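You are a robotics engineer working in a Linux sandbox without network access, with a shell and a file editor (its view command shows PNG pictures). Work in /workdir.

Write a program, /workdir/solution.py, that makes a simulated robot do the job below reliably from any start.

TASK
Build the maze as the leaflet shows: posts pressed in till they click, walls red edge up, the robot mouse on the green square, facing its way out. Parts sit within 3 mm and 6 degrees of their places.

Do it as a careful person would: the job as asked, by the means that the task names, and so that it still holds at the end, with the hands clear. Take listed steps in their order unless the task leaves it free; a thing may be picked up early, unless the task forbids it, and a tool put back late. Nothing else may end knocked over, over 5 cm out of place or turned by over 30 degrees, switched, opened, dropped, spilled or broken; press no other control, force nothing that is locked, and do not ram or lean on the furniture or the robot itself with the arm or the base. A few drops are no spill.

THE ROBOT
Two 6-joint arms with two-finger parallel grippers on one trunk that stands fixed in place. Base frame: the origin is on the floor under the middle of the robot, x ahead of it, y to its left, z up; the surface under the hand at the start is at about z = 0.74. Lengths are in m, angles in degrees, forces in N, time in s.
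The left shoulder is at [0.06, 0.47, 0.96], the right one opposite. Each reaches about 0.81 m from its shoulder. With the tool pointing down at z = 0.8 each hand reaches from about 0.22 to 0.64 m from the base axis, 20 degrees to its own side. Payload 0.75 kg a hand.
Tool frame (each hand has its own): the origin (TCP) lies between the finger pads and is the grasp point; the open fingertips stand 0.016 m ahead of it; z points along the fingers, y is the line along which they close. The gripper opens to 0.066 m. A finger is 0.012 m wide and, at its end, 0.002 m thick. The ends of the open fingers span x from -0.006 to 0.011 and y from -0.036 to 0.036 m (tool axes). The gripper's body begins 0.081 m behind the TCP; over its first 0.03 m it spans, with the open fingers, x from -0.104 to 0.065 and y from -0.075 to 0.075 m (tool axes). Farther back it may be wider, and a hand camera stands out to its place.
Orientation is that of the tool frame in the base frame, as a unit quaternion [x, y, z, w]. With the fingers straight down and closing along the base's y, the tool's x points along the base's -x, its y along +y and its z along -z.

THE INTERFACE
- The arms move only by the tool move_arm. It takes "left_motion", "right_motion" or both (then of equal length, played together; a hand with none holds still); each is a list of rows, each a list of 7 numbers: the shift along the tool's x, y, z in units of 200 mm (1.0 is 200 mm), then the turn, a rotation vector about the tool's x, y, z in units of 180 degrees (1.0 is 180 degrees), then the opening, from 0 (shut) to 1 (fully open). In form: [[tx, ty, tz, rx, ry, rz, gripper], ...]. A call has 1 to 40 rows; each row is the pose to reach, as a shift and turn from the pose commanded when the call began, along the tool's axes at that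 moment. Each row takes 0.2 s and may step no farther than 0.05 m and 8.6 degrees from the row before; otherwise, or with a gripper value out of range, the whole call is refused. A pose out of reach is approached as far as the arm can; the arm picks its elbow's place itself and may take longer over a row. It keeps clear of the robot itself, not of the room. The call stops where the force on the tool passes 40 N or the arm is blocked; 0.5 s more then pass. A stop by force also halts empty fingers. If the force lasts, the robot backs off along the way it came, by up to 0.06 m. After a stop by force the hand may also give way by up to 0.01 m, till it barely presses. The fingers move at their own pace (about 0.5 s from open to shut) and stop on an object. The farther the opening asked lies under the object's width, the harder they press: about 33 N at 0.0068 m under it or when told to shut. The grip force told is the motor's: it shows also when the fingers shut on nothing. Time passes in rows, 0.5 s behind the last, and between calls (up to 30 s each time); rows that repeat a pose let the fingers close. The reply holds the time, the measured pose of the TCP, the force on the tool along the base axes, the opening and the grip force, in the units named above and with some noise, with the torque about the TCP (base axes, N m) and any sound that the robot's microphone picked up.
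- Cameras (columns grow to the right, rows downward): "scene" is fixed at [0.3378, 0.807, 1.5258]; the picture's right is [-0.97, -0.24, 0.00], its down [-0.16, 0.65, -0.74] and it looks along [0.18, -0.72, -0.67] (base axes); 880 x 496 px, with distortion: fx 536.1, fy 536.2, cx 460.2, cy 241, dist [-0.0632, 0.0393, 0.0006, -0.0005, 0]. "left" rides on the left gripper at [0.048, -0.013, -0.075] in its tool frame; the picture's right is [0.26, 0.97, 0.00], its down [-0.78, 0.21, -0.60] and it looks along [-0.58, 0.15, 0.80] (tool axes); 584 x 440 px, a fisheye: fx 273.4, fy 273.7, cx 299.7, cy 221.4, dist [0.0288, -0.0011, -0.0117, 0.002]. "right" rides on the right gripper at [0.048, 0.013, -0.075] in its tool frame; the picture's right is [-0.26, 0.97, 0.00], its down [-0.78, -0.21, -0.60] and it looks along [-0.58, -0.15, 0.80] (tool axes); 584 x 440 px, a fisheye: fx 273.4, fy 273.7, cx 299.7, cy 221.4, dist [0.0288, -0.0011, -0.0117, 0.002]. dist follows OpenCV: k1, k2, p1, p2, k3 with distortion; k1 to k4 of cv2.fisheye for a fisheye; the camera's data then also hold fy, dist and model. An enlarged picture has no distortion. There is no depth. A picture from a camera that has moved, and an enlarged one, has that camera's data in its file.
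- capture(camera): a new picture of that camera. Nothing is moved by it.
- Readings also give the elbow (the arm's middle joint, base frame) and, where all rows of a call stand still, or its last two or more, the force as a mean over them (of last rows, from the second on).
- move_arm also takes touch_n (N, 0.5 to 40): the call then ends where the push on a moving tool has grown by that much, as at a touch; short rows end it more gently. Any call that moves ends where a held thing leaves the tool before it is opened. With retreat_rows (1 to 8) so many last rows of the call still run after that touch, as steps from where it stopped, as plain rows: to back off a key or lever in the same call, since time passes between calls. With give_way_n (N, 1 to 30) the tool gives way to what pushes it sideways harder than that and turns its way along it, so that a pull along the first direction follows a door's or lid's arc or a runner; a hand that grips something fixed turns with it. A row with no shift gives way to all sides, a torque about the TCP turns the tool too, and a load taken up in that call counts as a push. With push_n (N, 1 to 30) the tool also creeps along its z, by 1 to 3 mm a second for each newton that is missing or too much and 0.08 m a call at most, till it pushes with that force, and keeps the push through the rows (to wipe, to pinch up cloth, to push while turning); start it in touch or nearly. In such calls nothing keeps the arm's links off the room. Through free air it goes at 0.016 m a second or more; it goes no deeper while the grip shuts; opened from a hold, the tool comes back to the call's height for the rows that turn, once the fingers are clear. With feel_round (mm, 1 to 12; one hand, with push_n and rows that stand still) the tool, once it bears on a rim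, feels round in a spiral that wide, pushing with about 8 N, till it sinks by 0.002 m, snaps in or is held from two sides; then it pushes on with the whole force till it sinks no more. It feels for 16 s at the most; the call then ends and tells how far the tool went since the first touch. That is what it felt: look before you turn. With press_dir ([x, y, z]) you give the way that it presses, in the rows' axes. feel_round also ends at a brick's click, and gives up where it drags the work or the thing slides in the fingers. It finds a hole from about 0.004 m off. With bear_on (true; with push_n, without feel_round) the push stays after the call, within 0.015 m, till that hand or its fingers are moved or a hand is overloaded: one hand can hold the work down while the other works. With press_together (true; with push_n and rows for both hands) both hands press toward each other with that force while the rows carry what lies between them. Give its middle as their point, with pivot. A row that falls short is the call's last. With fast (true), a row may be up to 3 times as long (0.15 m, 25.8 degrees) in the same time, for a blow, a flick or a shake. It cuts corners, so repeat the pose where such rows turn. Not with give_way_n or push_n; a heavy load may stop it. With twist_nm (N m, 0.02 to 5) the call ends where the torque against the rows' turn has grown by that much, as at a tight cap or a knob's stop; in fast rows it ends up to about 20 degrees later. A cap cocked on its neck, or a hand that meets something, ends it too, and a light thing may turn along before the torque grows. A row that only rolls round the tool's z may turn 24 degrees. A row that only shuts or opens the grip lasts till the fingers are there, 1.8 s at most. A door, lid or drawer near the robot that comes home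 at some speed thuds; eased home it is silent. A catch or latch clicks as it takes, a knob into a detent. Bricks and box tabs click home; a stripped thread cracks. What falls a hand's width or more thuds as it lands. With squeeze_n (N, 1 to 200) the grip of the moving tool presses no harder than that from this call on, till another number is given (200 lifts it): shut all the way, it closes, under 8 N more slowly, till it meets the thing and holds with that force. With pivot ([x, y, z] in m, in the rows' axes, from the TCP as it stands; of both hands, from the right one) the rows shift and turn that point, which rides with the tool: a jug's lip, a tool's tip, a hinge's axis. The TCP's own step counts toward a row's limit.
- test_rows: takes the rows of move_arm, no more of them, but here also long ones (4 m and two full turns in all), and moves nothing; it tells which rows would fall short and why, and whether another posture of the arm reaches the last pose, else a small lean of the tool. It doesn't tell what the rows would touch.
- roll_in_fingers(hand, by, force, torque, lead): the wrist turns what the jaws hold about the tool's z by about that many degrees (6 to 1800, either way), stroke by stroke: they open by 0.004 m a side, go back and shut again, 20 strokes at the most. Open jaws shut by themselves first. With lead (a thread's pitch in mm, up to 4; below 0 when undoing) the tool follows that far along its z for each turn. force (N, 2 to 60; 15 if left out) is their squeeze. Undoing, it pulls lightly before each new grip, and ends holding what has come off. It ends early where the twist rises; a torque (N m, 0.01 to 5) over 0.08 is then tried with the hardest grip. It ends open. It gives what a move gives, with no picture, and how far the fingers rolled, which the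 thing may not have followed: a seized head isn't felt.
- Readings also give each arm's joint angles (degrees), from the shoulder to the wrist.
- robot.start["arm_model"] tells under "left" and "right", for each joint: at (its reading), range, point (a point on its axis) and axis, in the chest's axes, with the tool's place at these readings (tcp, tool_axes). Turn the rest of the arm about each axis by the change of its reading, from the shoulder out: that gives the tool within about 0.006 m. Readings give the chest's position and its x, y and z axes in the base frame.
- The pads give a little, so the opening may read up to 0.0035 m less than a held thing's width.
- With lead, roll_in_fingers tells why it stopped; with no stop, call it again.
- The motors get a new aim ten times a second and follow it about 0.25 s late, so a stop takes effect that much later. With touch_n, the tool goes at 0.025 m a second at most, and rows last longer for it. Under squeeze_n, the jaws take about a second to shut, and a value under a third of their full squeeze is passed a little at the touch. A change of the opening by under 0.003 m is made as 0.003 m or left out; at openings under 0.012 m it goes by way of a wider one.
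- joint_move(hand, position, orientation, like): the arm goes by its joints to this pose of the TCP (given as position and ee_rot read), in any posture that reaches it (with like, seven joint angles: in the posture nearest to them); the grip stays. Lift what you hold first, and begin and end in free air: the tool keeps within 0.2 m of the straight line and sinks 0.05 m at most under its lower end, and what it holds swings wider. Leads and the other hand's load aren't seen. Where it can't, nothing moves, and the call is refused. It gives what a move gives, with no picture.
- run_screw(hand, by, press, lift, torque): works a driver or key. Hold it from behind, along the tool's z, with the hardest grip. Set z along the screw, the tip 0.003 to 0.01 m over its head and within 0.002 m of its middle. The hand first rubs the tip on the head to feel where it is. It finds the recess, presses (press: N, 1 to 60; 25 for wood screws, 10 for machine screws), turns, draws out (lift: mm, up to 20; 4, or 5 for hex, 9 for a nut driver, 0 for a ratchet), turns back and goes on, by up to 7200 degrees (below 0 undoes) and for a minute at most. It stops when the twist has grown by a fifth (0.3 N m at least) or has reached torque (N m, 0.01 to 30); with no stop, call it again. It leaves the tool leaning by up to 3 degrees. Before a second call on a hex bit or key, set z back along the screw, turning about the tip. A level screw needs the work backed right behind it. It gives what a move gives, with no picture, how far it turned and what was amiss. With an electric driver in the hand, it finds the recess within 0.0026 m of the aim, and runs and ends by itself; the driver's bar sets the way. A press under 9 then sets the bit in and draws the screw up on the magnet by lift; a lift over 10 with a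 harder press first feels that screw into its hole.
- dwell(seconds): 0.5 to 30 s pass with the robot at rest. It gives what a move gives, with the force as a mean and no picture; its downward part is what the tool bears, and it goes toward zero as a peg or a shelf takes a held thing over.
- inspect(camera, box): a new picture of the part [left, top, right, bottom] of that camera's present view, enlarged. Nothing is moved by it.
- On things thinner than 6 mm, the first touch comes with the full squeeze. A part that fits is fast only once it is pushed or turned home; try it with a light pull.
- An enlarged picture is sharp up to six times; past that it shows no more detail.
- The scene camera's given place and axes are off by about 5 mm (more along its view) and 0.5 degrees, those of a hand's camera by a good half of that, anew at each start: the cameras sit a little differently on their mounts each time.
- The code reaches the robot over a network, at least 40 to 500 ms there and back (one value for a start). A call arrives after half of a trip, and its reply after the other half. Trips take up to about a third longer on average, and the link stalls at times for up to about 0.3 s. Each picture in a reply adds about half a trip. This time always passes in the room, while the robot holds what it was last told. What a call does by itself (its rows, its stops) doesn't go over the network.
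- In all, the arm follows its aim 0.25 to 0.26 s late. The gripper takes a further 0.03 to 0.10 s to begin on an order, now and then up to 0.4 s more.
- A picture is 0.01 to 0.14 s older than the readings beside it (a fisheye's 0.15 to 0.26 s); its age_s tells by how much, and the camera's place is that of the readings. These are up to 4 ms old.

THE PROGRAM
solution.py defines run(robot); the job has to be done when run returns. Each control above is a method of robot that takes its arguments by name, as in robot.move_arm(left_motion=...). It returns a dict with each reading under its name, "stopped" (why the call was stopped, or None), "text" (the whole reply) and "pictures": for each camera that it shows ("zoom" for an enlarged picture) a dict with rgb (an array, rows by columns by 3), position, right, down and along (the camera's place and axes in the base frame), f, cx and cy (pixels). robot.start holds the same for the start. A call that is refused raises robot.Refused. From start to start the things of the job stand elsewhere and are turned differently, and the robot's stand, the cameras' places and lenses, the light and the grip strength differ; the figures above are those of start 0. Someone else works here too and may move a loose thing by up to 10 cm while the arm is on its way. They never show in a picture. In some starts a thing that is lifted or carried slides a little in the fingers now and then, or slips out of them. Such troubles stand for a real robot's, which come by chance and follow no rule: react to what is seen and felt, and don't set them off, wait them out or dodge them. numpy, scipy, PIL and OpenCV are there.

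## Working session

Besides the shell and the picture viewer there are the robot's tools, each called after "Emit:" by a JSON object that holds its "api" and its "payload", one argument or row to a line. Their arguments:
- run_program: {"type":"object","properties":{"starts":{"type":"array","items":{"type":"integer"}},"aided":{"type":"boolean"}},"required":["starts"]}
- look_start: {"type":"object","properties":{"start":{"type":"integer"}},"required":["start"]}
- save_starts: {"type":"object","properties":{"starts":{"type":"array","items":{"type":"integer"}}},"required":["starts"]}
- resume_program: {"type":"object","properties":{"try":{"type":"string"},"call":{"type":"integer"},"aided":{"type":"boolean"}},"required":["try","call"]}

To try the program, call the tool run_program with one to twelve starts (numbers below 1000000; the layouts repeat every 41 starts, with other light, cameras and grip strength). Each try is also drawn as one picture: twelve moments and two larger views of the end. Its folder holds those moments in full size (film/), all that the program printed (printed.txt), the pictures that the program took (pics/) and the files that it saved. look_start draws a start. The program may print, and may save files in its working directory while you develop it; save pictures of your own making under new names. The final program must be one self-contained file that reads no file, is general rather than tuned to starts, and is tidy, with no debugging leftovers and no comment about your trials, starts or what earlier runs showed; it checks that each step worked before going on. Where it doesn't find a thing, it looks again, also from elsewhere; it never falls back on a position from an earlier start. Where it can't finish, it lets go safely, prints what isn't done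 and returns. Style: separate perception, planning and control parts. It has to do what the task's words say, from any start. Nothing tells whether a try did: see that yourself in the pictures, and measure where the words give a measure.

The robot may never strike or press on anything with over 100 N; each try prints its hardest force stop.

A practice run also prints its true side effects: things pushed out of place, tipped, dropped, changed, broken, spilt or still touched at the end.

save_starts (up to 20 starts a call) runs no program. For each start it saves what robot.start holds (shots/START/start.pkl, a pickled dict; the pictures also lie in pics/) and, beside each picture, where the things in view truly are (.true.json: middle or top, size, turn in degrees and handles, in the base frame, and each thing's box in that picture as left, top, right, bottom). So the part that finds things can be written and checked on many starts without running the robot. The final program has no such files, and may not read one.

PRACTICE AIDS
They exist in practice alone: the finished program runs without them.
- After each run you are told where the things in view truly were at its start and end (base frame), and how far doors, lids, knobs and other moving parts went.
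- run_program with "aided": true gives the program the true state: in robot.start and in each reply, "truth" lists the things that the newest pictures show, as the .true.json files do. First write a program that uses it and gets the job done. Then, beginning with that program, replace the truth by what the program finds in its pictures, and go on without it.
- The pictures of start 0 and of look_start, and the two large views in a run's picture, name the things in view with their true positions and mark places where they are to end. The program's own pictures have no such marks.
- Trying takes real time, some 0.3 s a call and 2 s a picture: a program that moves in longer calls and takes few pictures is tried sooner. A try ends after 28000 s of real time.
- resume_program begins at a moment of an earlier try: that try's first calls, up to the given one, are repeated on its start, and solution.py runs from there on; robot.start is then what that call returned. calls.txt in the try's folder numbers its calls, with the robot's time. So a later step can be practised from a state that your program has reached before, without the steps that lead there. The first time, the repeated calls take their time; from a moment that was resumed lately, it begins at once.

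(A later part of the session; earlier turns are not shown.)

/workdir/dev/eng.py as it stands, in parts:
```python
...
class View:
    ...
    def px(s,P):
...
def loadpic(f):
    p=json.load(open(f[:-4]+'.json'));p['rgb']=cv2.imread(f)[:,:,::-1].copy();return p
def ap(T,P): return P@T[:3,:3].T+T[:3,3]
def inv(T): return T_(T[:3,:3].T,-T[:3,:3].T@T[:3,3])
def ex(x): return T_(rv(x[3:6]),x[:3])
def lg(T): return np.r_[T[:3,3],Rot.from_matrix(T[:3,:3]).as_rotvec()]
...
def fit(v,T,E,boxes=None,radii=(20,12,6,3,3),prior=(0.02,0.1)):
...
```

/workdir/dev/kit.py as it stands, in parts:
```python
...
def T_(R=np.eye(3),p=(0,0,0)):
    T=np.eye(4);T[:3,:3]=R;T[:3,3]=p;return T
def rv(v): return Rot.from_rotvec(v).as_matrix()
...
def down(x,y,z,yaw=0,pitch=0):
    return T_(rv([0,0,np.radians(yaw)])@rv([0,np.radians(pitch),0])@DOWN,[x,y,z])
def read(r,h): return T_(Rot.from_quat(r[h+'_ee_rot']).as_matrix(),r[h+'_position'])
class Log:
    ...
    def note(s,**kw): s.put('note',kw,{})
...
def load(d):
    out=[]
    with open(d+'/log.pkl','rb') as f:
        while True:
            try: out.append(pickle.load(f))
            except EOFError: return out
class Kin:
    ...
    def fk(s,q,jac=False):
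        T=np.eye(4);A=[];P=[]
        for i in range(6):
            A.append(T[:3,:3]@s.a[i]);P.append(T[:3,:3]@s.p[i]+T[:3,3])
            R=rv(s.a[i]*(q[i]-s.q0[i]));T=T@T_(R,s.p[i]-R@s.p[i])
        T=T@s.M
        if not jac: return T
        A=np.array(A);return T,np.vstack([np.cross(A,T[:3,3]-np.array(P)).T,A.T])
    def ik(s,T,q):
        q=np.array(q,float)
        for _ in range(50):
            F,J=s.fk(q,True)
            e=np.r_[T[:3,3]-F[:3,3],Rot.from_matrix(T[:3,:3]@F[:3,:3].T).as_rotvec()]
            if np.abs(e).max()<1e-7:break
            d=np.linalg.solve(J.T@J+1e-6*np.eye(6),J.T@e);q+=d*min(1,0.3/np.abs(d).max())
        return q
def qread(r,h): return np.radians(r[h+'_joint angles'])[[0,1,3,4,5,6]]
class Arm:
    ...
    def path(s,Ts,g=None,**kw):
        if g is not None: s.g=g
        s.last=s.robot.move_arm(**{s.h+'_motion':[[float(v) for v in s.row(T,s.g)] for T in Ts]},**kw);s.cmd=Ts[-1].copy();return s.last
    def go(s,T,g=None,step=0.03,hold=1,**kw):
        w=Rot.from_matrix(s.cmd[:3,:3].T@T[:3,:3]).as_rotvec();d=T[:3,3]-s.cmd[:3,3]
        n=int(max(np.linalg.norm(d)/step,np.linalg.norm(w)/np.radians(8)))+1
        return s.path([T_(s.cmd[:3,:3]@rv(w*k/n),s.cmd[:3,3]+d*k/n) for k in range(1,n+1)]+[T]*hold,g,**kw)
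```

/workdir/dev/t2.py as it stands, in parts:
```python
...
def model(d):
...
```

Emit:
{"api": "run_program", "payload": {
  "starts": [0,2]
}}

```text
start 0: the program crashed; ended at 76 s after 76 calls; force stops 0; side effects: none; picture: runs/006_start0/film.png
truly, at the start (base frame, m): maze wall middle [0.344, -0.26, 0.76], turned -89.0 degrees; maze wall middle [0.395, -0.229, 0.76], turned -70.0 degrees; maze wall middle [0.472, -0.284, 0.76], turned -82.0 degrees; maze wall middle [0.537, -0.32, 0.76], turned -111.0 degrees; maze wall middle [0.61, -0.316, 0.76], turned -99.0 degrees; maze wall middle [0.704, -0.334, 0.76], turned -105.0 degrees; goal beacon middle [0.645, 0.265, 0.77], turned 90.0 degrees; robot mouse middle [0.603, 0.413, 0.756], turned -50.0 degrees; maze post middle [0.455, 0.325, 0.768], turned -90.0 degrees; maze post middle [0.505, 0.325, 0.768], turned -90.0 degrees; maze post middle [0.555, 0.325, 0.768], turned -90.0 degrees; maze post middle [0.455, 0.275, 0.768], turned -90.0 degrees; maze post middle [0.505, 0.275, 0.768], turned -90.0 degrees; maze post middle [0.555, 0.275, 0.768], turned -90.0 degrees
truly, at the end (base frame, m): maze wall middle [0.344, -0.26, 0.76], turned -89.0 degrees; maze wall middle [0.395, -0.229, 0.76], turned -70.0 degrees; maze wall middle [0.472, -0.284, 0.76], turned -82.0 degrees; maze wall middle [0.537, -0.32, 0.76], turned -111.0 degrees; maze wall middle [0.61, -0.316, 0.76], turned -99.0 degrees; maze wall middle [0.704, -0.334, 0.76], turned -105.0 degrees; goal beacon middle [0.645, 0.265, 0.77], turned 90.0 degrees; robot mouse middle [0.603, 0.413, 0.756], turned -50.0 degrees; maze post middle [0.455, 0.325, 0.768], turned -90.0 degrees; maze post middle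 [0.505, 0.325, 0.768], turned -90.0 degrees; maze post middle [0.555, 0.325, 0.768], turned -90.0 degrees; maze post middle [0.455, 0.275, 0.768], turned -90.0 degrees; maze post middle [0.505, 0.275, 0.768], turned -90.0 degrees; maze post middle [0.555, 0.275, 0.768], turned -90.0 degrees
Traceback (most recent call last):
  File "solution.py", line 18, in run
    A.path([A.kin.fk(q)]);robot.note(qc=q,h=A.h);robot.capture(camera=A.h)
    ~~~~~~^^^^^^^^^^^^^^^
  File "/workdir/dev/kit.py", line 60, in path
    s.last=s.robot.move_arm(**{s.h+'_motion':[[float(v) for v in s.row(T,s.g)] for T in Ts]},**kw);s.cmd=Ts[-1].copy();return s.last
           ~~~~~~~~~~~~~~~~^^^^^^^^^^^^^^^^^^^^^^^^^^^^^^^^^^^^^^^^^^^^^^^^^^^^^^^^^^^^^^^^^^^^^^^
  File "/workdir/dev/kit.py", line 21, in f
    r=getattr(s.r,name)(**kw);s.n+=1;s.put(name,kw,r);return r
Refused: row 1 steps farther than a row can; nothing moved

start 2: the program crashed; ended at 75 s after 76 calls; force stops 0; side effects: none; picture: runs/006_start2/film.png
truly, at the start (base frame, m): maze wall middle [0.354, -0.282, 0.76], turned -108.0 degrees; maze wall middle [0.367, -0.184, 0.76], turned -71.0 degrees; maze wall middle [0.541, -0.272, 0.76], turned -82.0 degrees; maze wall middle [0.598, -0.297, 0.76], turned -96.0 degrees; maze wall middle [0.649, -0.286, 0.76], turned -90.0 degrees; maze wall middle [0.686, -0.32, 0.76], turned -88.0 degrees; goal beacon middle [0.645, 0.265, 0.77], turned 90.0 degrees; robot mouse middle [0.743, 0.363, 0.756], turned -64.0 degrees; maze post middle [0.455, 0.325, 0.768], turned -90.0 degrees; maze post middle [0.505, 0.325, 0.768], turned -90.0 degrees; maze post middle [0.555, 0.325, 0.768], turned -90.0 degrees; maze post middle [0.455, 0.275, 0.768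], turned -90.0 degrees; maze post middle [0.505, 0.275, 0.768], turned -90.0 degrees; maze post middle [0.555, 0.275, 0.768], turned -90.0 degrees
truly, at the end (base frame, m): maze wall middle [0.354, -0.282, 0.76], turned -108.0 degrees; maze wall middle [0.367, -0.184, 0.76], turned -71.0 degrees; maze wall middle [0.541, -0.272, 0.76], turned -82.0 degrees; maze wall middle [0.598, -0.297, 0.76], turned -96.0 degrees; maze wall middle [0.649, -0.286, 0.76], turned -90.0 degrees; maze wall middle [0.686, -0.32, 0.76], turned -88.0 degrees; goal beacon middle [0.645, 0.265, 0.77], turned 90.0 degrees; robot mouse middle [0.743, 0.363, 0.756], turned -64.0 degrees; maze post middle [0.455, 0.325, 0.768], turned -90.0 degrees; maze post middle [0.505, 0.325, 0.768], turned -90.0 degrees; maze post middle [0.555, 0.325, 0.768], turned -90.0 degrees; maze post middle [0.455, 0.275, 0.768], turned -90.0 degrees; maze post middle [0.505, 0.275, 0.768], turned -90.0 degrees; maze post middle [0.555, 0.275, 0.768], turned -90.0 degrees
Traceback (most recent call last):
  File "solution.py", line 18, in run
    A.path([A.kin.fk(q)]);robot.note(qc=q,h=A.h);robot.capture(camera=A.h)
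    ~~~~~~^^^^^^^^^^^^^^^
  File "/workdir/dev/kit.py", line 60, in path
    s.last=s.robot.move_arm(**{s.h+'_motion':[[float(v) for v in s.row(T,s.g)] for T in Ts]},**kw);s.cmd=Ts[-1].copy();return s.last
           ~~~~~~~~~~~~~~~~^^^^^^^^^^^^^^^^^^^^^^^^^^^^^^^^^^^^^^^^^^^^^^^^^^^^^^^^^^^^^^^^^^^^^^^
  File "/workdir/dev/kit.py", line 21, in f
    r=getattr(s.r,name)(**kw);s.n+=1;s.put(name,kw,r);return r
Refused: row 1 steps farther than a row can; nothing moved
```

```bash
cd /workdir/dev; cat > t3.py <<'E'
from kit import *
np.set_printoptions(suppress=True,precision=3,linewidth=160)
L=load('/workdir/runs/006_start0');k=Kin(L[0][2]['arm_model']['left'])
for i,(n,kw,r) in enumerate(L):
    if n=='note':
        r=L[i-1][2];T=read(r,'left');q=qread(r,'left');F=k.fk(q)
        print(np.degrees(q),(F[:3,3]-T[:3,3])*1000,(kw['cmd'][:3,3]-T[:3,3])*1000,np.degrees(Rot.from_matrix(kw['cmd'][:3,:3]@T[:3,:3].T).as_rotvec()),r['stopped'])
print(L[-1][2]['text'])
E
python3 t3.py
```

```text
[ 48.   55.9  13.5   0.1 111.6  48. ] [0.298 0.359 0.285] [  42.955 -157.92   -90.804] [-0.688 -0.688  0.115] None
[ 21.2  46.   29.7   0.1 105.3  21.4] [ 0.044 -0.569  0.116] [  44.179 -156.812  -88.573] [-0.229 -1.031 -0.344] None
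[ 9.1 17.2 81.1  0.1 83.5  9.1] [0.063 0.089 0.594] [  43.461 -155.922  -82.55 ] [-0.229 -1.833 -0.115] None
[ 34.3  60.6  14.8   0.2 106.6  66.5] [-0.161 -0.046  0.655] [  66.055 -253.002 -100.526] [-0.808 -1.95  12.84 ] None
[ -3.   10.9  86.    0.   84.5 -15.2] [0.322 0.168 0.073] [ -10.512 -274.56  -104.634] [ 0.23  -1.378 12.059] None
[ 38.2  29.1  65.8   0.   86.5 -63.8] [0.055 0.036 0.034] [  62.164 -274.555 -107.929] [-0.649 -1.298 11.928] None
[ 9.7 29.4 68.7 -0.1 83.1 -3. ] [0.239 0.543 0.434] [  15.931 -254.496 -107.372] [-0.115 -1.148 12.743] None
[ -0.8  56.5  16.6   0.1 109.  -85.5] [-0.098  0.431  0.389] [   6.514 -214.474  -94.832] [ 0.162 -2.107 -5.267] None
[12.2 35.6 50.2  0.3 96.1 62. ] [-0.17  -0.516  0.277] [  -7.404 -212.106  -92.846] [-0.295 -1.982 -4.902] None
[ 18.   44.1  43.8   0.2  93.3 112.9] [ 0.156 -0.091  0.365] [  -8.487 -215.512 -101.49 ] [-0.243 -1.216 -4.944] None
[ 4.6 23.2 77.2  0.  81.3  9.8] [0.102 0.27  0.242] [   1.425 -205.8    -97.276] [-0.229 -1.605 -5.158] None
[ 27.   49.8  28.1   0.  102.5 -12.6] [0.158 0.024 0.37 ] [ -18.479 -210.371 -105.22 ] [-0.175 -0.424 -5.376] None
[27.1 32.5 57.1  0.2 92.3 31.8] [0.163 0.339 0.255] [ -18.039 -206.369  -93.87 ] [-0.688 -1.719 -4.814] None
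[ 31.1  55.9  17.7   0.1 108.4  12.9] [-0.086 -0.428 -0.175] [   9.069 -266.734 -111.484] [ -1.243  -1.489 -26.921] None
[ 24.8  46.6  24.1   0.1 111.2  95.7] [-0.084 -0.009 -0.452] [  39.291 -271.846 -109.636] [ -1.035  -1.43  -25.94 ] None
[35.1 34.4 61.   0.  86.3 17.2] [ 0.101  0.528 -0.326] [  12.185 -236.791 -110.543] [ -1.216  -1.124 -27.166] None
[ 25.   42.3  37.9   0.  101.   96. ] [ 0.064 -0.25  -0.253] [  40.228 -273.25  -118.466] [ -0.847  -0.976 -26.034] None
[39.5 36.5 50.6 -0.1 94.6 66.1] [-0.245 -0.065  0.531] [  -0.112 -224.206 -110.345] [ -1.387  -0.925 -26.709] None
[ 20.2  -2.3 102.4   0.   80.8   1.7] [ 0.204 -0.304  0.188] [ 104.026 -210.922 -121.667] [ -0.461  -0.81  -26.47 ] None
[ 35.3  48.1  18.9   0.1 115.4  61.8] [ 0.048  0.325 -0.359] [   3.573 -241.557 -109.889] [ -1.735  -1.503 -26.484] None
[ 16.4  30.8  55.8   0.   95.  132.3] [-0.066 -0.058  0.398] [  76.302 -277.553 -112.089] [ -0.817  -1.47  -25.89 ] None
[19.2  4.6 96.   0.1 80.7  1.2] [ 0.087 -0.259 -0.05 ] [  96.398 -225.117 -119.51 ] [ -0.549  -1.024 -27.167] None
[ 15.4  30.5  47.8   0.1 102.8  -3.1] [0.119 0.405 0.564] [  83.578 -278.782 -119.39 ] [ -0.549  -1.024 -26.47 ] None
[  9.6  -0.5 102.2   0.3  79.1  80.7] [ 0.189 -0.158  0.421] [ 128.456 -224.744 -119.858] [ -0.162  -0.818 -26.035] None
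clock: 75.7
left_position: [0.472, 0.2445, 0.9707]
left_ee_rot: [-0.234, 0.972, 0.004, -0.008]
left_force: [-10.5, 6.7, -3.7]
left_wrist_torque: [-0.02, -0.13, 0.06]
left_grip_width: 0.066
left_finger_force: 0.0
left_joint angles: [28.6, 23.9, 0.0, 73.8, 0.3, 83.4, 55.6]
left_elbow: [0.2138, 0.3862, 1.2098]
right_position: [0.3514, -0.3509, 1.0039]
right_ee_rot: [-0.002, 1.0, -0.004, -0.009]
right_force: [-0.1, 0.9, -0.4]
right_wrist_torque: [-0.03, -0.01, -0.03]
right_grip_width: 0.066
right_finger_force: 0.1
right_joint angles: [22.2, -6.5, 0.0, 108.3, 0.0, 79.4, 21.9]
right_elbow: [0.0831, -0.4599, 1.265]
left joints allow a turn about the tool's z of: [230.0, -120.0]
chest position: [0.0001, -0.0001, 0.9601]
chest axes: [[1.0, 0.0, 0.0], [0.0, 1.0, 0.0], [0.0, 0.0, 1.0]]
```

```bash
cd /workdir/dev; cat > t3.py <<'E'
from kit import *
import re
L=load('/workdir/runs/006_start0');seen=set()
for i,(n,kw,r) in enumerate(L):
    for l in r.get('text','').split('\n'):
        if not re.match(r'(clock|left_|right_|chest)',l):
            k=re.sub(r'[-\d.]+','#',l)
            if k not in seen: seen.add(k);print(i,n,l,r['stopped'])
print(L[2][2]['text'][:420])
E
python3 t3.py
```

```text
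1 move_arm right joints allow a turn about the tool's z of: [150.0, -190.0] None
2 move_arm left hand out of reach, approached as far as the arm can: row 7 (row 7: the arm is stretched; short by 0.013 m and 0.0 degrees) None
2 move_arm left joints allow a turn about the tool's z of: [220.0, -120.0] NoneTraceback (most recent call last):
  File "/workdir/dev/t3.py", line 8, in <module>
    if k not in seen: seen.add(k);print(i,n,l,r['stopped'])
                                              ~^^^^^^^^^^^
KeyError: 'stopped'
```

```bash
cd /workdir; cat > solution.py <<'E'
import sys,os; sys.path.insert(0,'/workdir/dev')
from kit import *
def run(robot):
    robot=Log(robot);rng=np.random.default_rng(0)
    L=Arm(robot,'left');R=Arm(robot,'right')
    for A,O,sg in((L,R,1),(R,L,-1)):
        S=np.array([0.06,0.47*sg,0.96])
        O.go(down(0.35,-sg*0.35,1.0))
        A.go(down(0.45,sg*0.2,0.95,-sg*35,-20))
        for k in range(30):
            while True:
                T=down(rng.uniform(0.42,0.66),sg*rng.uniform(-0.08,0.27),rng.uniform(0.85,0.93),-sg*rng.uniform(-10,95),-rng.uniform(0,55))
                if 0.45<np.linalg.norm(T[:3,3]-0.2*T[:3,2]-S)<0.595: break
            qa=A.kin.ik(A.cmd,qread(A.last,A.h));qb=qa
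            for t in np.linspace(0,1,6)[1:]:
                Wa=A.cmd[:3,3]-0.2*A.cmd[:3,2];Wb=T[:3,3]-0.2*T[:3,2]
                Rm=A.cmd[:3,:3]@rv(Rot.from_matrix(A.cmd[:3,:3].T@T[:3,:3]).as_rotvec()*t);qb=A.kin.ik(T_(Rm,Wa+(Wb-Wa)*t+0.2*Rm[:,2]),qb)
            Ts=[]
            for t in np.linspace(0,1,21)[1:]:
                Rm=A.cmd[:3,:3]@rv(Rot.from_matrix(A.cmd[:3,:3].T@T[:3,:3]).as_rotvec()*t);Ts.append(T_(Rm,Wa+(Wb-Wa)*t+0.2*Rm[:,2]))
            A.path(Ts+[T])
            robot.note(cmd=A.cmd,h=A.h)
            robot.capture(camera=A.h);robot.inspect(camera=A.h,box=[150,30,450,330])
        A.go(down(0.45,sg*0.2,0.95,-sg*35,-20))
        A.go(down(0.52,sg*0.07,0.87,-sg*40,-30))
        q0=A.kin.ik(A.cmd,qread(A.last,A.h))
        for a in [*np.arange(0,2,.25),*np.arange(2,-2,-.25),*np.arange(-2,0.01,.25)]:
            q=q0+np.radians(a)*np.array([1,-.6,1,1,1,1])
            A.path([A.kin.fk(q)]);robot.note(qc=q,h=A.h);robot.capture(camera=A.h)
        for k in range(4):
            robot.dwell(seconds=3);robot.note(qc=q,h=A.h);robot.capture(camera=A.h)
        r=robot.test_rows(**{A.h+'_motion':[[0,0,k*0.05,0,0,0,1] for k in range(1,20)]});print(r['text'][:600]);print(A.cmd)
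        A.go(down(0.45,sg*0.2,0.95,-sg*35,-20))
E
```

```text
(no output)
```

Emit:
{"api": "run_program", "payload": {
  "starts": [0,2],
  "aided": true
}}

```text
start 0: the program ran to its end; ended at 406 s after 340 calls; force stops 0; side effects: none; picture: runs/007_start0/film.png
truly, at the start (base frame, m): maze wall middle [0.344, -0.26, 0.76], turned -89.0 degrees; maze wall middle [0.395, -0.229, 0.76], turned -70.0 degrees; maze wall middle [0.472, -0.284, 0.76], turned -82.0 degrees; maze wall middle [0.537, -0.32, 0.76], turned -111.0 degrees; maze wall middle [0.61, -0.316, 0.76], turned -99.0 degrees; maze wall middle [0.704, -0.334, 0.76], turned -105.0 degrees; goal beacon middle [0.645, 0.265, 0.77], turned 90.0 degrees; robot mouse middle [0.603, 0.413, 0.756], turned -50.0 degrees; maze post middle [0.455, 0.325, 0.768], turned -90.0 degrees; maze post middle [0.505, 0.325, 0.768], turned -90.0 degrees; maze post middle [0.555, 0.325, 0.768], turned -90.0 degrees; maze post middle [0.455, 0.275, 0.768], turned -90.0 degrees; maze post middle [0.505, 0.275, 0.768], turned -90.0 degrees; maze post middle [0.555, 0.275, 0.768], turned -90.0 degrees
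truly, at the end (base frame, m): maze wall middle [0.344, -0.26, 0.76], turned -89.0 degrees; maze wall middle [0.395, -0.229, 0.76], turned -70.0 degrees; maze wall middle [0.472, -0.284, 0.76], turned -82.0 degrees; maze wall middle [0.537, -0.32, 0.76], turned -111.0 degrees; maze wall middle [0.61, -0.316, 0.76], turned -99.0 degrees; maze wall middle [0.704, -0.334, 0.76], turned -105.0 degrees; goal beacon middle [0.645, 0.265, 0.77], turned 90.0 degrees; robot mouse middle [0.603, 0.413, 0.756], turned -50.0 degrees; maze post middle [0.455, 0.325, 0.768], turned -90.0 degrees; maze post middle [0.505, 0.325, 0.768], turned -90.0 degrees; maze post middle [0.555, 0.325, 0.768], turned -90.0 degrees; maze post middle [0.455, 0.275, 0.768], turned -90.0 degrees; maze post middle [0.505, 0.275, 0.768], turned -90.0 degrees; maze post middle [0.555, 0.275, 0.768], turned -90.0 degrees
left hand would fall short: row 16, 17, 18, 19 (row 16: joint 2 at its end (1 is at the shoulder); short by 0.003 m and 0.0 degrees; no clear posture reaches the last pose from here)
[[-6.63413947e-01  6.42787612e-01  3.83022221e-01  5.19999987e-01]
 [ 5.56670400e-01  7.66044442e-01 -3.21393807e-01  7.00000113e-02]
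 [-5.00000001e-01 -1.16339192e-09 -8.66025403e-01  8.69999989e-01]
 [ 0.00000000e+00  0.00000000e+00  0.00000000e+00  1.00000000e+00]]
right hand would fall short: row 16, 17, 18, 19 (row 16: joint 2 at its end (1 is at the shoulder); short by 0.003 m and 0.0 degrees; no clear posture reaches the last pose from here; it does with the tool turned by [19.0, -23.0, 0.0] degrees about the base axes)
[[-6.63413925e-01 -6.42787622e-01  3.83022241e-01  5.19999997e-01]
 [-5.56670393e-01  7.66044433e-01  3.21393840e-01 -7.00000005e-02]
 [-5.00000038e-01  7.39380487e-09 -8.66025382e-01  8.70000004e-01]
 [ 0.00000000e+00  0.00000000e+00  0.00000000e+00  1.00000000e+00]]

start 2: the program ran to its end; ended at 437 s after 340 calls; force stops 0; side effects: none; picture: runs/007_start2/film.png
truly, at the start (base frame, m): maze wall middle [0.354, -0.282, 0.76], turned -108.0 degrees; maze wall middle [0.367, -0.184, 0.76], turned -71.0 degrees; maze wall middle [0.541, -0.272, 0.76], turned -82.0 degrees; maze wall middle [0.598, -0.297, 0.76], turned -96.0 degrees; maze wall middle [0.649, -0.286, 0.76], turned -90.0 degrees; maze wall middle [0.686, -0.32, 0.76], turned -88.0 degrees; goal beacon middle [0.645, 0.265, 0.77], turned 90.0 degrees; robot mouse middle [0.743, 0.363, 0.756], turned -64.0 degrees; maze post middle [0.455, 0.325, 0.768], turned -90.0 degrees; maze post middle [0.505, 0.325, 0.768], turned -90.0 degrees; maze post middle [0.555, 0.325, 0.768], turned -90.0 degrees; maze post middle [0.455, 0.275, 0.768], turned -90.0 degrees; maze post middle [0.505, 0.275, 0.768], turned -90.0 degrees; maze post middle [0.555, 0.275, 0.768], turned -90.0 degrees
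truly, at the end (base frame, m): maze wall middle [0.354, -0.282, 0.76], turned -108.0 degrees; maze wall middle [0.367, -0.184, 0.76], turned -71.0 degrees; maze wall middle [0.541, -0.272, 0.76], turned -82.0 degrees; maze wall middle [0.598, -0.297, 0.76], turned -96.0 degrees; maze wall middle [0.649, -0.286, 0.76], turned -90.0 degrees; maze wall middle [0.686, -0.32, 0.76], turned -88.0 degrees; goal beacon middle [0.645, 0.265, 0.77], turned 90.0 degrees; robot mouse middle [0.743, 0.363, 0.756], turned -64.0 degrees; maze post middle [0.455, 0.325, 0.768], turned -90.0 degrees; maze post middle [0.505, 0.325, 0.768], turned -90.0 degrees; maze post middle [0.555, 0.325, 0.768], turned -90.0 degrees; maze post middle [0.455, 0.275, 0.768], turned -90.0 degrees; maze post middle [0.505, 0.275, 0.768], turned -90.0 degrees; maze post middle [0.555, 0.275, 0.768], turned -90.0 degrees; leaflet middle [0.831, -0.029, 0.873], turned -92.0 degrees
left hand would fall short: row 16, 17, 18, 19 (row 16: joint 2 at its end (1 is at the shoulder); short by 0.004 m and 0.0 degrees; no clear posture reaches the last pose from here)
[[-6.63413940e-01  6.42787618e-01  3.83022222e-01  5.19999991e-01]
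 [ 5.56670401e-01  7.66044436e-01 -3.21393818e-01  7.00000068e-02]
 [-5.00000009e-01 -5.19507721e-09 -8.66025399e-01  8.69999995e-01]
 [ 0.00000000e+00  0.00000000e+00  0.00000000e+00  1.00000000e+00]]
right hand would fall short: row 16, 17, 18, 19 (row 16: joint 2 at its end (1 is at the shoulder); short by 0.004 m and 0.0 degrees; no clear posture reaches the last pose from here; it does with the tool turned by [19.0, -23.0, 0.0] degrees about the base axes)
[[-6.63413919e-01 -6.42787613e-01  3.83022268e-01  5.19999999e-01]
 [-5.56670381e-01  7.66044440e-01  3.21393843e-01 -7.00000046e-02]
 [-5.00000060e-01 -2.40245457e-09 -8.66025369e-01  8.70000010e-01]
 [ 0.00000000e+00  0.00000000e+00  0.00000000e+00  1.00000000e+00]]
```

```bash
cd /workdir/dev; cat > t4.py <<'E'
from eng import *
np.set_printoptions(suppress=True,precision=2,linewidth=170)
for st in (0,2):
  L=load(f'/workdir/runs/007_start{st}')
  for h in ('left','right'):
    k=Kin(L[0][2]['arm_model'][h]);M=[]
    caps=[(L[i-1][2],L[i+1][2],kw) for i,(n,kw,r) in enumerate(L) if n=='note' and kw['h']==h]
    X=[]
    for mv,cp,kw in caps:
        X.append(lg(inv(read(mv,h))@View({**cp['pictures'][h],'rgb':np.zeros(1)}).T))
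    X=np.array(X);print(h,X.mean(0)*1000,X.std(0)*1000);C=ex(X.mean(0))
    print([x for x in caps[0][1].keys()][:30]) if st==0 and h=='left' else 0
    D=[];F=[]
    for mv,cp,kw in caps:
        T=View({**cp['pictures'][h],'rgb':np.zeros(1)}).T@inv(C);q=k.ik(T,qread(mv,h))
        qc=kw['qc'] if 'qc' in kw else k.ik(kw['cmd'],q)
        J=k.fk(q,True)[1];tau=J.T@np.r_[mv[h+'_force'],mv[h+'_wrist_torque']]
        D.append(np.degrees(qc-q));F.append(tau)
        if st==0 and h=='left' and ('qc' in kw or len(D)<14): print(np.degrees(q),np.degrees(qc-q),tau,np.degrees(qread(mv,h)-q))
    D=np.array(D);F=np.array(F)
    print(st,h,'max',D[30:].max(0),'min',D[30:].min(0));print(np.array([np.polyfit(np.radians(D[:,j]),F[:,j],1) for j in range(6)]).T)
E
python3 t4.py
```

```text
left [  48.76  -13.13  -75.3  -542.84 -417.32 1264.68] [0.27 0.35 0.2  1.25 1.03 0.99]
['stopped', 'text', 'taken', 'truth', 'pictures']
[ 25.52  41.65  70.57  41.05  26.3  -51.88] [-0.22  0.1  -0.55  1.99 -1.15 -2.38] [ 1.15  0.01  2.44 -0.14  1.58  0.02] [-0.02 -0.05  0.13  0.25 -0.1  -0.22]
[53.24 37.45 71.28  4.14 39.28 -7.31] [ 0.02 -0.13 -0.54  0.07 -0.96  0.06] [-0.71  0.77  3.36 -0.24  2.08 -0.05] [-0.04 -0.05  0.12  0.06 -0.08 -0.09]
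[ 34.29  58.4   38.49  16.47  60.68 -36.53] [-0.42 -0.14 -0.73  0.63 -0.64 -0.83] [1.61 1.86 4.16 0.05 3.68 0.07] [ 0.01 -0.   -0.09  0.03  0.02  0.03]
[ 35.64  41.54  58.03  16.37  71.15 -55.73] [ 0.25 -2.04  0.99  0.04 -1.22 -0.58] [-1.45 -0.57 -4.02  0.11 -3.55  0.11] [-0.04 -0.04 -0.03 -0.07  0.05 -0.07]
[45.04 43.79 51.11 -1.45 84.18 30.93] [ 0.22 -0.22 -0.24 -0.01 -1.02  0.22] [ 0.03  2.15  4.36  0.11  3.16 -0.06] [-0.04  0.11 -0.31  0.15  0.02 -0.03]
[ 14.76  40.76  66.34  28.35  69.52 -84.41] [-0.15  0.   -0.44  0.29 -0.86 -0.75] [ 1.19  0.64  3.36 -0.28  2.6   0.07] [-0.06  0.04 -0.14 -0.05  0.08  0.11]
[ 28.19  39.06  62.71  23.27  70.16 -67.55] [ 0.02 -1.96  0.41  0.42 -1.34 -0.44] [ 0.03  2.89  2.03 -0.42  0.39 -0.07] [-0.09  0.04 -0.11 -0.07  0.04 -0.05]
[ 35.79  36.24  73.08 -31.75  42.4   51.58] [ 0.23 -1.55  0.78 -1.13 -0.94  1.49] [ 1.03  0.44 -2.52 -0.16 -2.06 -0.05] [ 0.01  0.16 -0.18  0.15  0.1   0.02]
[  5.72  55.19  57.69  58.41  65.95 -99.5 ] [-0.39  0.2  -1.02  0.63 -0.19 -1.  ] [ 2.29  0.13  2.75 -0.5   2.78  0.08] [-0.02  0.11 -0.19 -0.01  0.05 -0.  ]
[ 48.47  43.5   58.84 -37.23  58.93  67.8 ] [ 0.02  0.26 -1.33 -0.59 -0.21  0.78] [-1.94  1.06  3.52  0.37  2.74 -0.01] [ 0.03  0.2  -0.34  0.13  0.07 -0.1 ]
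[ 24.05  40.89  67.98   3.27  70.5  -55.51] [-0.2  -0.27 -0.26 -0.13 -0.91 -0.07] [ 0.13  0.98  2.16 -0.03  1.31  0.03] [-0.05  0.01 -0.08 -0.07  0.    0.01]
[41.32 43.63 49.88  2.11 74.19 -8.22] [ 0.12 -0.66  0.62 -0.16 -1.71  0.23] [ 0.08  2.05  4.5  -0.01  3.44 -0.07] [-0.02  0.07 -0.08 -0.01  0.01  0.02]
[ 34.22  48.21  44.11   4.37  74.05 -15.56] [-0.09 -0.62  0.5  -0.21 -1.53  0.08] [-0.01  1.19  3.11 -0.1   2.77  0.06] [-0.02  0.09 -0.21  0.03  0.15 -0.04]
[41.08 38.38 74.95 -1.01 38.48  1.68] [ 0.13 -0.03 -0.68  0.02 -1.03  0.12] [-0.43  0.36  3.08 -0.07  2.07 -0.03] [ 0.02  0.02 -0.05  0.01  0.02  0.02]
[41.31 38.42 74.91 -0.86 38.58  1.83] [ 0.15 -0.22 -0.39  0.11 -0.88  0.22] [-0.16  0.34  2.45 -0.19  1.52 -0.15] [-0.01 -0.02 -0.01  0.06  0.02 -0.03]
[41.5  38.4  74.93 -0.72 38.57  1.98] [ 0.21 -0.35 -0.16  0.22 -0.63  0.32] [-0.12 -0.92 -0.59 -0.15 -0.16 -0.11] [-0.   -0.   -0.03  0.02  0.03  0.02]
[41.79 38.39 74.94 -0.39 39.41  2.24] [ 0.17 -0.49  0.08  0.14 -1.22  0.31] [-0.03  0.44  0.73 -0.17  0.35 -0.13] [ 0.01  0.01 -0.04 -0.01 -0.01 -0.04]
[41.93 38.38 74.98 -0.17 39.38  2.32] [ 0.28 -0.62  0.28  0.17 -0.94  0.47] [-0.05 -0.69 -1.12 -0.16 -0.61 -0.14] [-0.03  0.02 -0.08  0.07  0.02 -0.02]
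[42.16 38.4  75.05  0.4  39.93  2.74] [ 0.3  -0.8   0.47 -0.15 -1.23  0.31] [-0.07 -0.14 -0.97  0.01 -0.68 -0.01] [-0.06 -0.   -0.05  0.1  -0.13 -0.04]
[42.41 38.37 75.34  0.47 39.93  3.04] [ 0.3  -0.92  0.43  0.03 -0.99  0.26] [-0.31 -0.69 -2.61 -0.17 -1.57 -0.1 ] [-0.01  0.03 -0.04  0.03  0.07 -0.04]
[42.77 38.33 75.63  0.71 40.06  3.4 ] [ 0.18 -1.03  0.39  0.04 -0.86  0.15] [-0.17 -0.44 -2.35 -0.18 -1.56 -0.14] [ 0.03  0.07 -0.13 -0.11 -0.06 -0.  ]
[42.98 38.33 75.82  0.98 40.22  3.54] [ 0.23 -1.18  0.45  0.03 -0.77  0.26] [ 0.36 -0.21 -2.86 -0.06 -1.97 -0.14] [ 0.02 -0.03 -0.02  0.02 -0.02  0.06]
[43.01 38.32 75.85  0.91 40.55  3.67] [-0.05 -1.02  0.17 -0.16 -1.36 -0.12] [-0.54  1.16  0.85 -0.09  0.2   0.02] [-0.01 -0.02 -0.05 -0.01  0.05  0.03]
[43.02 38.32 75.81  0.39 40.05  3.64] [-0.31 -0.87 -0.04  0.12 -1.11 -0.35] [-0.01  0.82 -0.38  0.04 -0.39  0.02] [-0.02 -0.02 -0.01  0.11  0.05 -0.04]
[42.74 38.32 75.76  0.39 39.86  3.18] [-0.28 -0.72 -0.24 -0.13 -1.17 -0.13] [0.61 1.04 1.03 0.11 0.5  0.01] [ 0.06 -0.02 -0.06  0.01  0.04  0.02]
[42.52 38.34 75.75  0.43 39.81  2.82] [-0.31 -0.59 -0.48 -0.43 -1.37 -0.03] [0.43 1.24 2.57 0.13 1.5  0.06] [-0.02  0.06 -0.05 -0.03 -0.01 -0.02]
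[42.22 38.3  75.57  0.2  39.58  2.54] [-0.27 -0.4  -0.55 -0.45 -1.39  0.  ] [0.35 1.28 2.86 0.25 1.69 0.13] [-0.02  0.1  -0.07 -0.    0.02  0.06]
[41.93 38.37 75.14 -0.04 39.35  2.35] [-0.22 -0.32 -0.37 -0.46 -1.41 -0.05] [-0.26  0.48  2.59  0.11  1.73  0.15] [-0.03  0.03 -0.04  0.04  0.05  0.05]
[41.88 38.39 74.7  -0.83 39.36  2.24] [-0.42 -0.19 -0.18  0.08 -1.67 -0.19] [ 0.45  1.09  3.32  0.1   2.04 -0.02] [ 0.02  0.01  0.    0.03  0.04 -0.04]
[41.31 38.43 74.5  -0.51 38.76  1.37] [-0.1  -0.08 -0.23 -0.48 -1.32  0.43] [0.68 0.09 1.39 0.2  0.99 0.08] [-0.01 -0.03 -0.    0.01 -0.06  0.03]
[41.17 38.44 74.46 -0.63 38.45  1.2 ] [-0.21  0.06 -0.44 -0.62 -1.25  0.35] [0.19 1.09 3.44 0.13 2.1  0.07] [ 0.03  0.06 -0.06  0.03 -0.05 -0.  ]
[41.04 38.81 73.7  -1.55 38.33  1.42] [-0.33 -0.16  0.07  0.06 -1.39 -0.12] [-0.06 -0.6   0.17 -0.02  0.34 -0.03] [-0.04 -0.01 -0.1   0.05 -0.03 -0.02]
[40.73 38.84 73.65 -1.53 37.85  1.06] [-0.27 -0.04 -0.13 -0.21 -1.16 -0.01] [ 0.06 -0.59  0.27  0.13  0.43  0.13] [-0.03  0.06 -0.05  0.03 -0.05  0.04]
[40.31 39.01 73.59 -1.42 37.83  0.5 ] [-0.1  -0.06 -0.32 -0.58 -1.39  0.3 ] [ 0.44  1.1   3.53  0.08  2.06 -0.  ] [-0.01 -0.01  0.01  0.02 -0.03 -0.  ]
[40.2  38.98 73.57 -1.93 37.48  0.34] [-0.24  0.12 -0.55 -0.31 -1.29  0.21] [0.1  0.56 3.1  0.09 2.06 0.04] [ 0.    0.02 -0.07  0.03  0.02 -0.04]
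[39.98 39.17 73.32 -1.99 37.35  0.12] [-0.27  0.09 -0.55 -0.51 -1.41  0.18] [0.66 0.95 3.58 0.31 2.28 0.12] [ 0.02  0.03 -0.02 -0.01  0.05 -0.02]
[39.74 39.38 72.95 -2.52 37.02 -0.2 ] [-0.28  0.02 -0.43 -0.23 -1.33  0.24] [-0.03  0.58  3.17  0.09  2.1   0.05] [-0.04  0.02 -0.05  0.02 -0.02 -0.  ]
[39.48 39.6  72.41 -2.55 37.07 -0.53] [-0.27 -0.05 -0.14 -0.45 -1.63  0.33] [0.17 0.48 2.97 0.15 1.98 0.07] [ 0.02 -0.   -0.01  0.05 -0.07  0.03]
[39.46 39.6  72.47 -2.69 36.97  0.09] [ 0.   -0.2   0.04 -0.06 -1.28 -0.04] [-0.37 -0.37  0.88 -0.09  0.65 -0.01] [ 0.04  0.   -0.07 -0.11 -0.07  0.01]
[39.6  39.6  72.49 -2.73 37.09  0.2 ] [ 0.11 -0.34  0.28  0.23 -1.15  0.1 ] [-0.28 -1.06 -1.8  -0.05 -0.87  0.02] [ 0.    0.   -0.09  0.03  0.01  0.  ]
[39.86 39.6  72.61 -2.63 37.39  0.5 ] [ 0.09 -0.5   0.41  0.38 -1.2   0.05] [-0.05 -0.33 -1.46 -0.19 -0.93 -0.14] [-0.06 -0.   -0.01  0.03  0.01 -0.1 ]
[39.91 39.59 73.15 -1.76 37.37  0.52] [ 0.29 -0.64  0.12 -0.23 -0.92  0.28] [ 0.38 -1.06 -2.47  0.02 -1.37 -0.02] [-0.01  0.01 -0.05  0.06  0.03 -0.02]
[40.37 39.6  73.22 -1.89 37.93  1.14] [ 0.09 -0.8   0.3   0.15 -1.24 -0.09] [-0.35 -0.04 -0.43 -0.08 -0.36 -0.02] [ 0.03  0.   -0.02 -0.01 -0.03 -0.04]
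[40.48 39.55 73.31 -1.65 38.17  1.31] [ 0.23 -0.9   0.46  0.16 -1.23 -0.01] [-0.08  0.69 -0.3  -0.15 -0.46 -0.11] [ 0.02  0.05 -0.01 -0.05  0.03 -0.01]
[40.73 39.48 73.48 -1.5  38.19  1.54] [ 0.23 -0.98  0.54  0.25 -1.    0.01] [-0.5  -0.25 -1.95 -0.29 -1.3  -0.16] [-0.03  0.02 -0.18  0.    0.01 -0.04]
[41.02 39.45 73.95 -1.15 38.59  1.83] [ 0.19 -1.1   0.32  0.15 -1.15 -0.03] [-0.03  0.74 -0.59 -0.18 -0.66 -0.16] [-0.02  0.05 -0.15 -0.05 -0.09 -0.03]
[41.05 39.41 73.97 -1.1  38.68  1.84] [ 0.16 -1.06  0.3   0.1  -1.23 -0.04] [-0.22  0.47 -0.41 -0.24 -0.46 -0.17] [ 0.05  0.09 -0.17 -0.    0.02  0.06]
[41.1  39.42 73.91 -1.1  38.71  1.89] [ 0.11 -1.07  0.36  0.1  -1.27 -0.09] [-0.04  0.56 -0.16 -0.15 -0.31 -0.15] [ 0.    0.08 -0.11  0.   -0.01  0.01]
[41.11 39.4  73.91 -1.08 38.72  1.88] [ 0.1  -1.05  0.36  0.09 -1.28 -0.08] [-0.56  0.3  -0.38 -0.22 -0.38 -0.09] [-0.01  0.   -0.11 -0.02  0.08  0.02]
[41.14 39.37 73.92 -1.08 38.72  1.9 ] [ 0.07 -1.02  0.35  0.09 -1.28 -0.11] [-0.32  0.52 -0.14 -0.17 -0.29 -0.09] [-0.04  0.03 -0.12 -0.02  0.08 -0.  ]
0 left max [ 0.3   0.12  0.54  0.38 -0.63  0.47] min [-0.42 -1.18 -0.68 -0.62 -1.67 -0.35]
[[ -81.97    5.11 -186.91   -3.22  -61.48   -1.98]
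 [  -0.      0.62    1.07   -0.02   -0.66   -0.02]]
right [  47.72   12.24  -75.26 -448.99 -581.49 1760.71] [0.25 0.18 0.2  1.04 1.28 0.86]
0 right max [ 0.39  0.12  1.2   0.26 -1.31  0.89] min [-0.58 -1.25 -0.05 -0.7  -2.29 -0.26]
[[ -44.95  -12.88 -143.89    0.1   -70.77   -2.03]
 [   0.11    0.48    2.57   -0.01   -1.44    0.01]]
left [  48.77  -13.31  -75.31 -543.62 -419.28 1264.25] [0.38 0.37 0.26 1.21 1.18 0.99]
2 left max [ 0.34  0.28  1.07  0.33 -0.96  0.87] min [-0.51 -1.48 -0.37 -0.63 -1.95 -0.26]
[[ -72.85  -13.17 -129.97    0.92  -35.47   -3.39]
 [  -0.07    0.18    1.62   -0.02   -0.33   -0.  ]]
right [  47.63   12.21  -75.26 -447.63 -582.61 1759.01] [0.25 0.23 0.21 1.3  1.38 0.9 ]
2 right max [ 0.45  0.14  1.15  0.45 -1.28  0.93] min [-0.5  -1.23  0.03 -1.04 -2.21 -0.18]
[[-47.06 -33.32 -97.45  -1.21 -71.32   0.03]
 [  0.03   0.01   1.77  -0.02  -1.6   -0.01]]
```

```bash
cd /workdir/dev; cat > t5.py <<'E'
from t2 import *
import glob
d=np.array([40,12,75,14,3.7,6.6,13,7,66,66.]);E=model(d);B=T_(p=[0.565,0,0.752])
out=[]
for st in (0,2):
  D=f'/workdir/runs/007_start{st}';L=load(D);n=0;corr={}
  for i,(nm,kw,r) in enumerate(L):
    if nm in('start','note'): 
        if nm=='note': h=kw['h'];mv=L[i-1][2];note=kw
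        continue
    n+=1
    if nm in('capture','inspect'):
        v=View(loadpic(glob.glob(f'{D}/pics/{n:03d}_*.png')[0]))
        if nm=='capture':
            best=None
            for tr in range(12):
                T0=inv(v.T@corr.get(h,np.eye(4)))@B
                if tr: T0=ex(np.r_[0,0,0,np.random.randn(3)*0.05])@T0
                o=fit(v,T0,E,boxes,(20,12,6,3,3))
                if best is None or len(o[1])>len(best[1]): best=o
                if len(best[1])>230: break
            o=best
            if len(o[1])>200: corr[h]=inv(v.T)@B@inv(o[0])
        else: o=fit(v,last,E,boxes,(6,3,3))
        last=o[0];v.img=None;v.rgb=None
        out.append(dict(st=st,h=h,n=n,nm=nm,v=v,o=o,mv=mv,note=note,model=L[0][2]['arm_model'][h]))
pickle.dump(out,open('/workdir/dev/cal.pkl','wb'))
print([len(o['o'][1]) for o in out])
Z=[o for o in out if o['nm']=='inspect' and len(o['o'][1])>120][::2]
def res(x):
    P=model(x[:10])[:,:3]
    return np.concatenate([((o['v'].px(ap(ex(x[10+6*k:16+6*k])@o['o'][0],P[o['o'][1]]))-o['o'][2])*o['o'][3]).sum(1) for k,o in enumerate(Z[:25])])
s=least_squares(res,np.r_[d,np.zeros(150)],x_scale='jac',max_nfev=5);print(dict(zip(names,s.x[:10].round(2))),s.fun.std())
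E
time python3 t5.py
```

```text
Traceback (most recent call last):
  File "/workdir/dev/t5.py", line 13, in <module>
    v=View(loadpic(glob.glob(f'{D}/pics/{n:03d}_*.png')[0]))
                   ~~~~~~~~~~~~~~~~~~~~~~~~~~~~~~~~~~~~^^^
IndexError: list index out of range

real	0m0.452s
user	0m0.584s
sys	0m0.036s
```

```bash
cd /workdir; ls runs/007_start0/pics/*.png | xargs -n1 basename | tr '\n' ' ' | cut -c1-1500; ls runs/007_start0/pics/*.png | wc -l; du -sh runs; df -h . | tail -1; head -8 runs/007_start0/calls.txt
```

```text
000_left.png 000_right.png 000_scene.png 005_left.png 006_zoom.png 008_left.png 010_zoom.png 012_left.png 013_zoom.png 016_left.png 017_zoom.png 020_left.png 021_zoom.png 023_left.png 025_zoom.png 027_left.png 028_zoom.png 031_left.png 032_zoom.png 035_left.png 036_zoom.png 038_left.png 040_zoom.png 042_left.png 043_zoom.png 046_left.png 047_zoom.png 050_left.png 051_zoom.png 053_left.png 055_zoom.png 057_left.png 058_zoom.png 061_left.png 062_zoom.png 065_left.png 066_zoom.png 068_left.png 070_zoom.png 072_left.png 073_zoom.png 076_left.png 077_zoom.png 080_left.png 081_zoom.png 083_left.png 084_zoom.png 087_left.png 088_zoom.png 090_left.png 091_zoom.png 094_left.png 095_zoom.png 097_left.png 098_zoom.png 101_left.png 102_zoom.png 104_left.png 105_zoom.png 108_left.png 109_zoom.png 111_left.png 112_zoom.png 117_left.png 119_left.png 121_left.png 123_left.png 125_left.png 127_left.png 129_left.png 131_left.png 133_left.png 136_left.png 138_left.png 140_left.png 142_left.png 144_left.png 146_left.png 148_left.png 150_left.png 152_left.png 154_left.png 157_left.png 159_left.png 161_left.png 163_left.png 165_left.png 167_left.png 169_left.png 171_left.png 173_left.png 175_left.png 177_left.png 180_left.png 182_left.png 184_left.png 186_left.png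 188_left.png 191_left.png 193_left.png 200_right.png 201_zoom.png 203_right.png 204_zoom.png 206_right.png 207_zoom.png 210_right.png 211_zoom.png 213_right.png 214_zoom.png 216_right.png 217_zoom.png 220_right.png 221_zoom.png 223_right
197
277M	runs
/dev/vda        252G  1.7G   80G   3% /
1 2.8 s move_arm
2 4.8 s move_arm
3 9.5 s move_arm
4 9.6 s capture
5 9.7 s inspect
6 14.5 s move_arm
7 14.6 s capture
8 14.6 s inspect
```

```bash
cd /workdir/dev; python3 - <<'E'
s=open('t5.py').read()
s=s.replace("n=0;corr={}","n=0;corr={};files=iter(sorted(glob.glob(D+'/pics/*.png'),key=lambda f:int(f.split('/')[-1].split('_')[0]))[3:])")
s=s.replace("glob.glob(f'{D}/pics/{n:03d}_*.png')[0]","next(files)")
open('t5.py','w').write(s)
E
time python3 t5.py
```

```text
[244, 174, 367, 268, 325, 243, 427, 359, 274, 228, 276, 280, 451, 370, 95, 37, 347, 292, 296, 223, 355, 270, 445, 326, 399, 328, 465, 481, 293, 199, 434, 330, 346, 237, 307, 263, 336, 281, 413, 323, 275, 354, 377, 254, 380, 225, 415, 434, 373, 252, 240, 190, 205, 140, 358, 315, 347, 263, 385, 234, 413, 413, 419, 435, 431, 426, 439, 433, 439, 440, 438, 440, 437, 436, 430, 431, 421, 415, 403, 399, 391, 377, 371, 366, 364, 353, 353, 364, 361, 378, 391, 394, 407, 408, 409, 408, 407, 253, 166, 344, 215, 486, 340, 316, 233, 243, 119, 466, 324, 443, 306, 496, 305, 376, 266, 483, 366, 500, 448, 280, 175, 425, 268, 282, 194, 497, 358, 302, 193, 271, 160, 308, 184, 207, 120, 386, 291, 422, 253, 436, 281, 322, 259, 263, 206, 249, 185, 432, 328, 403, 269, 442, 346, 359, 245, 155, 84, 457, 463, 460, 470, 469, 457, 461, 455, 447, 447, 443, 442, 459, 460, 470, 467, 467, 466, 459, 452, 450, 432, 419, 402, 394, 383, 389, 400, 419, 430, 441, 441, 442, 449, 453, 458, 456, 296, 190, 363, 285, 325, 249, 430, 359, 458, 413, 455, 467, 467,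 390, 194, 104, 353, 310, 310, 202, 351, 234, 429, 339, 421, 354, 491, 475, 285, 193, 472, 341, 351, 246, 343, 276, 340, 282, 428, 349, 473, 368, 382, 269, 392, 245, 426, 472, 368, 269, 251, 189, 205, 118, 353, 313, 389, 252, 413, 309, 425, 428, 422, 430, 431, 426, 423, 432, 417, 427, 422, 411, 423, 431, 417, 421, 419, 421, 417, 422, 399, 385, 372, 359, 350, 352, 343, 355, 376, 375, 398, 400, 417, 414, 411, 410, 410, 228, 160, 314, 205, 467, 316, 293, 210, 212, 109, 442, 304, 388, 269, 499, 295, 354, 236, 251, 163, 474, 409, 272, 174, 358, 228, 281, 197, 481, 320, 280, 188, 251, 159, 269, 162, 163, 112, 367, 276, 402, 230, 402, 251, 287, 231, 237, 190, 249, 175, 240, 151, 383, 258, 422, 330, 329, 194, 140, 69, 428, 432, 432, 439, 442, 440, 433, 432, 426, 433, 429, 435, 437, 438, 440, 437, 440, 432, 425, 411, 396, 384, 368, 354, 361, 356, 353, 351, 359, 368, 392, 404, 414, 418, 424, 421, 424]
{'H': np.float64(39.88), 'wallw': np.float64(11.78), 'walll': np.float64(36.96), 'post': np.float64(13.97), 'rib': np.float64(3.87), 'core': np.float64(-51629.72), 'fo': np.float64(13.25), 'fi': np.float64(7.13), 'green': np.float64(66.15), 'gold': np.float64(66.29)} 0.2807168302932562
real	0m20.412s
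user	0m20.952s
sys	0m0.592s
```

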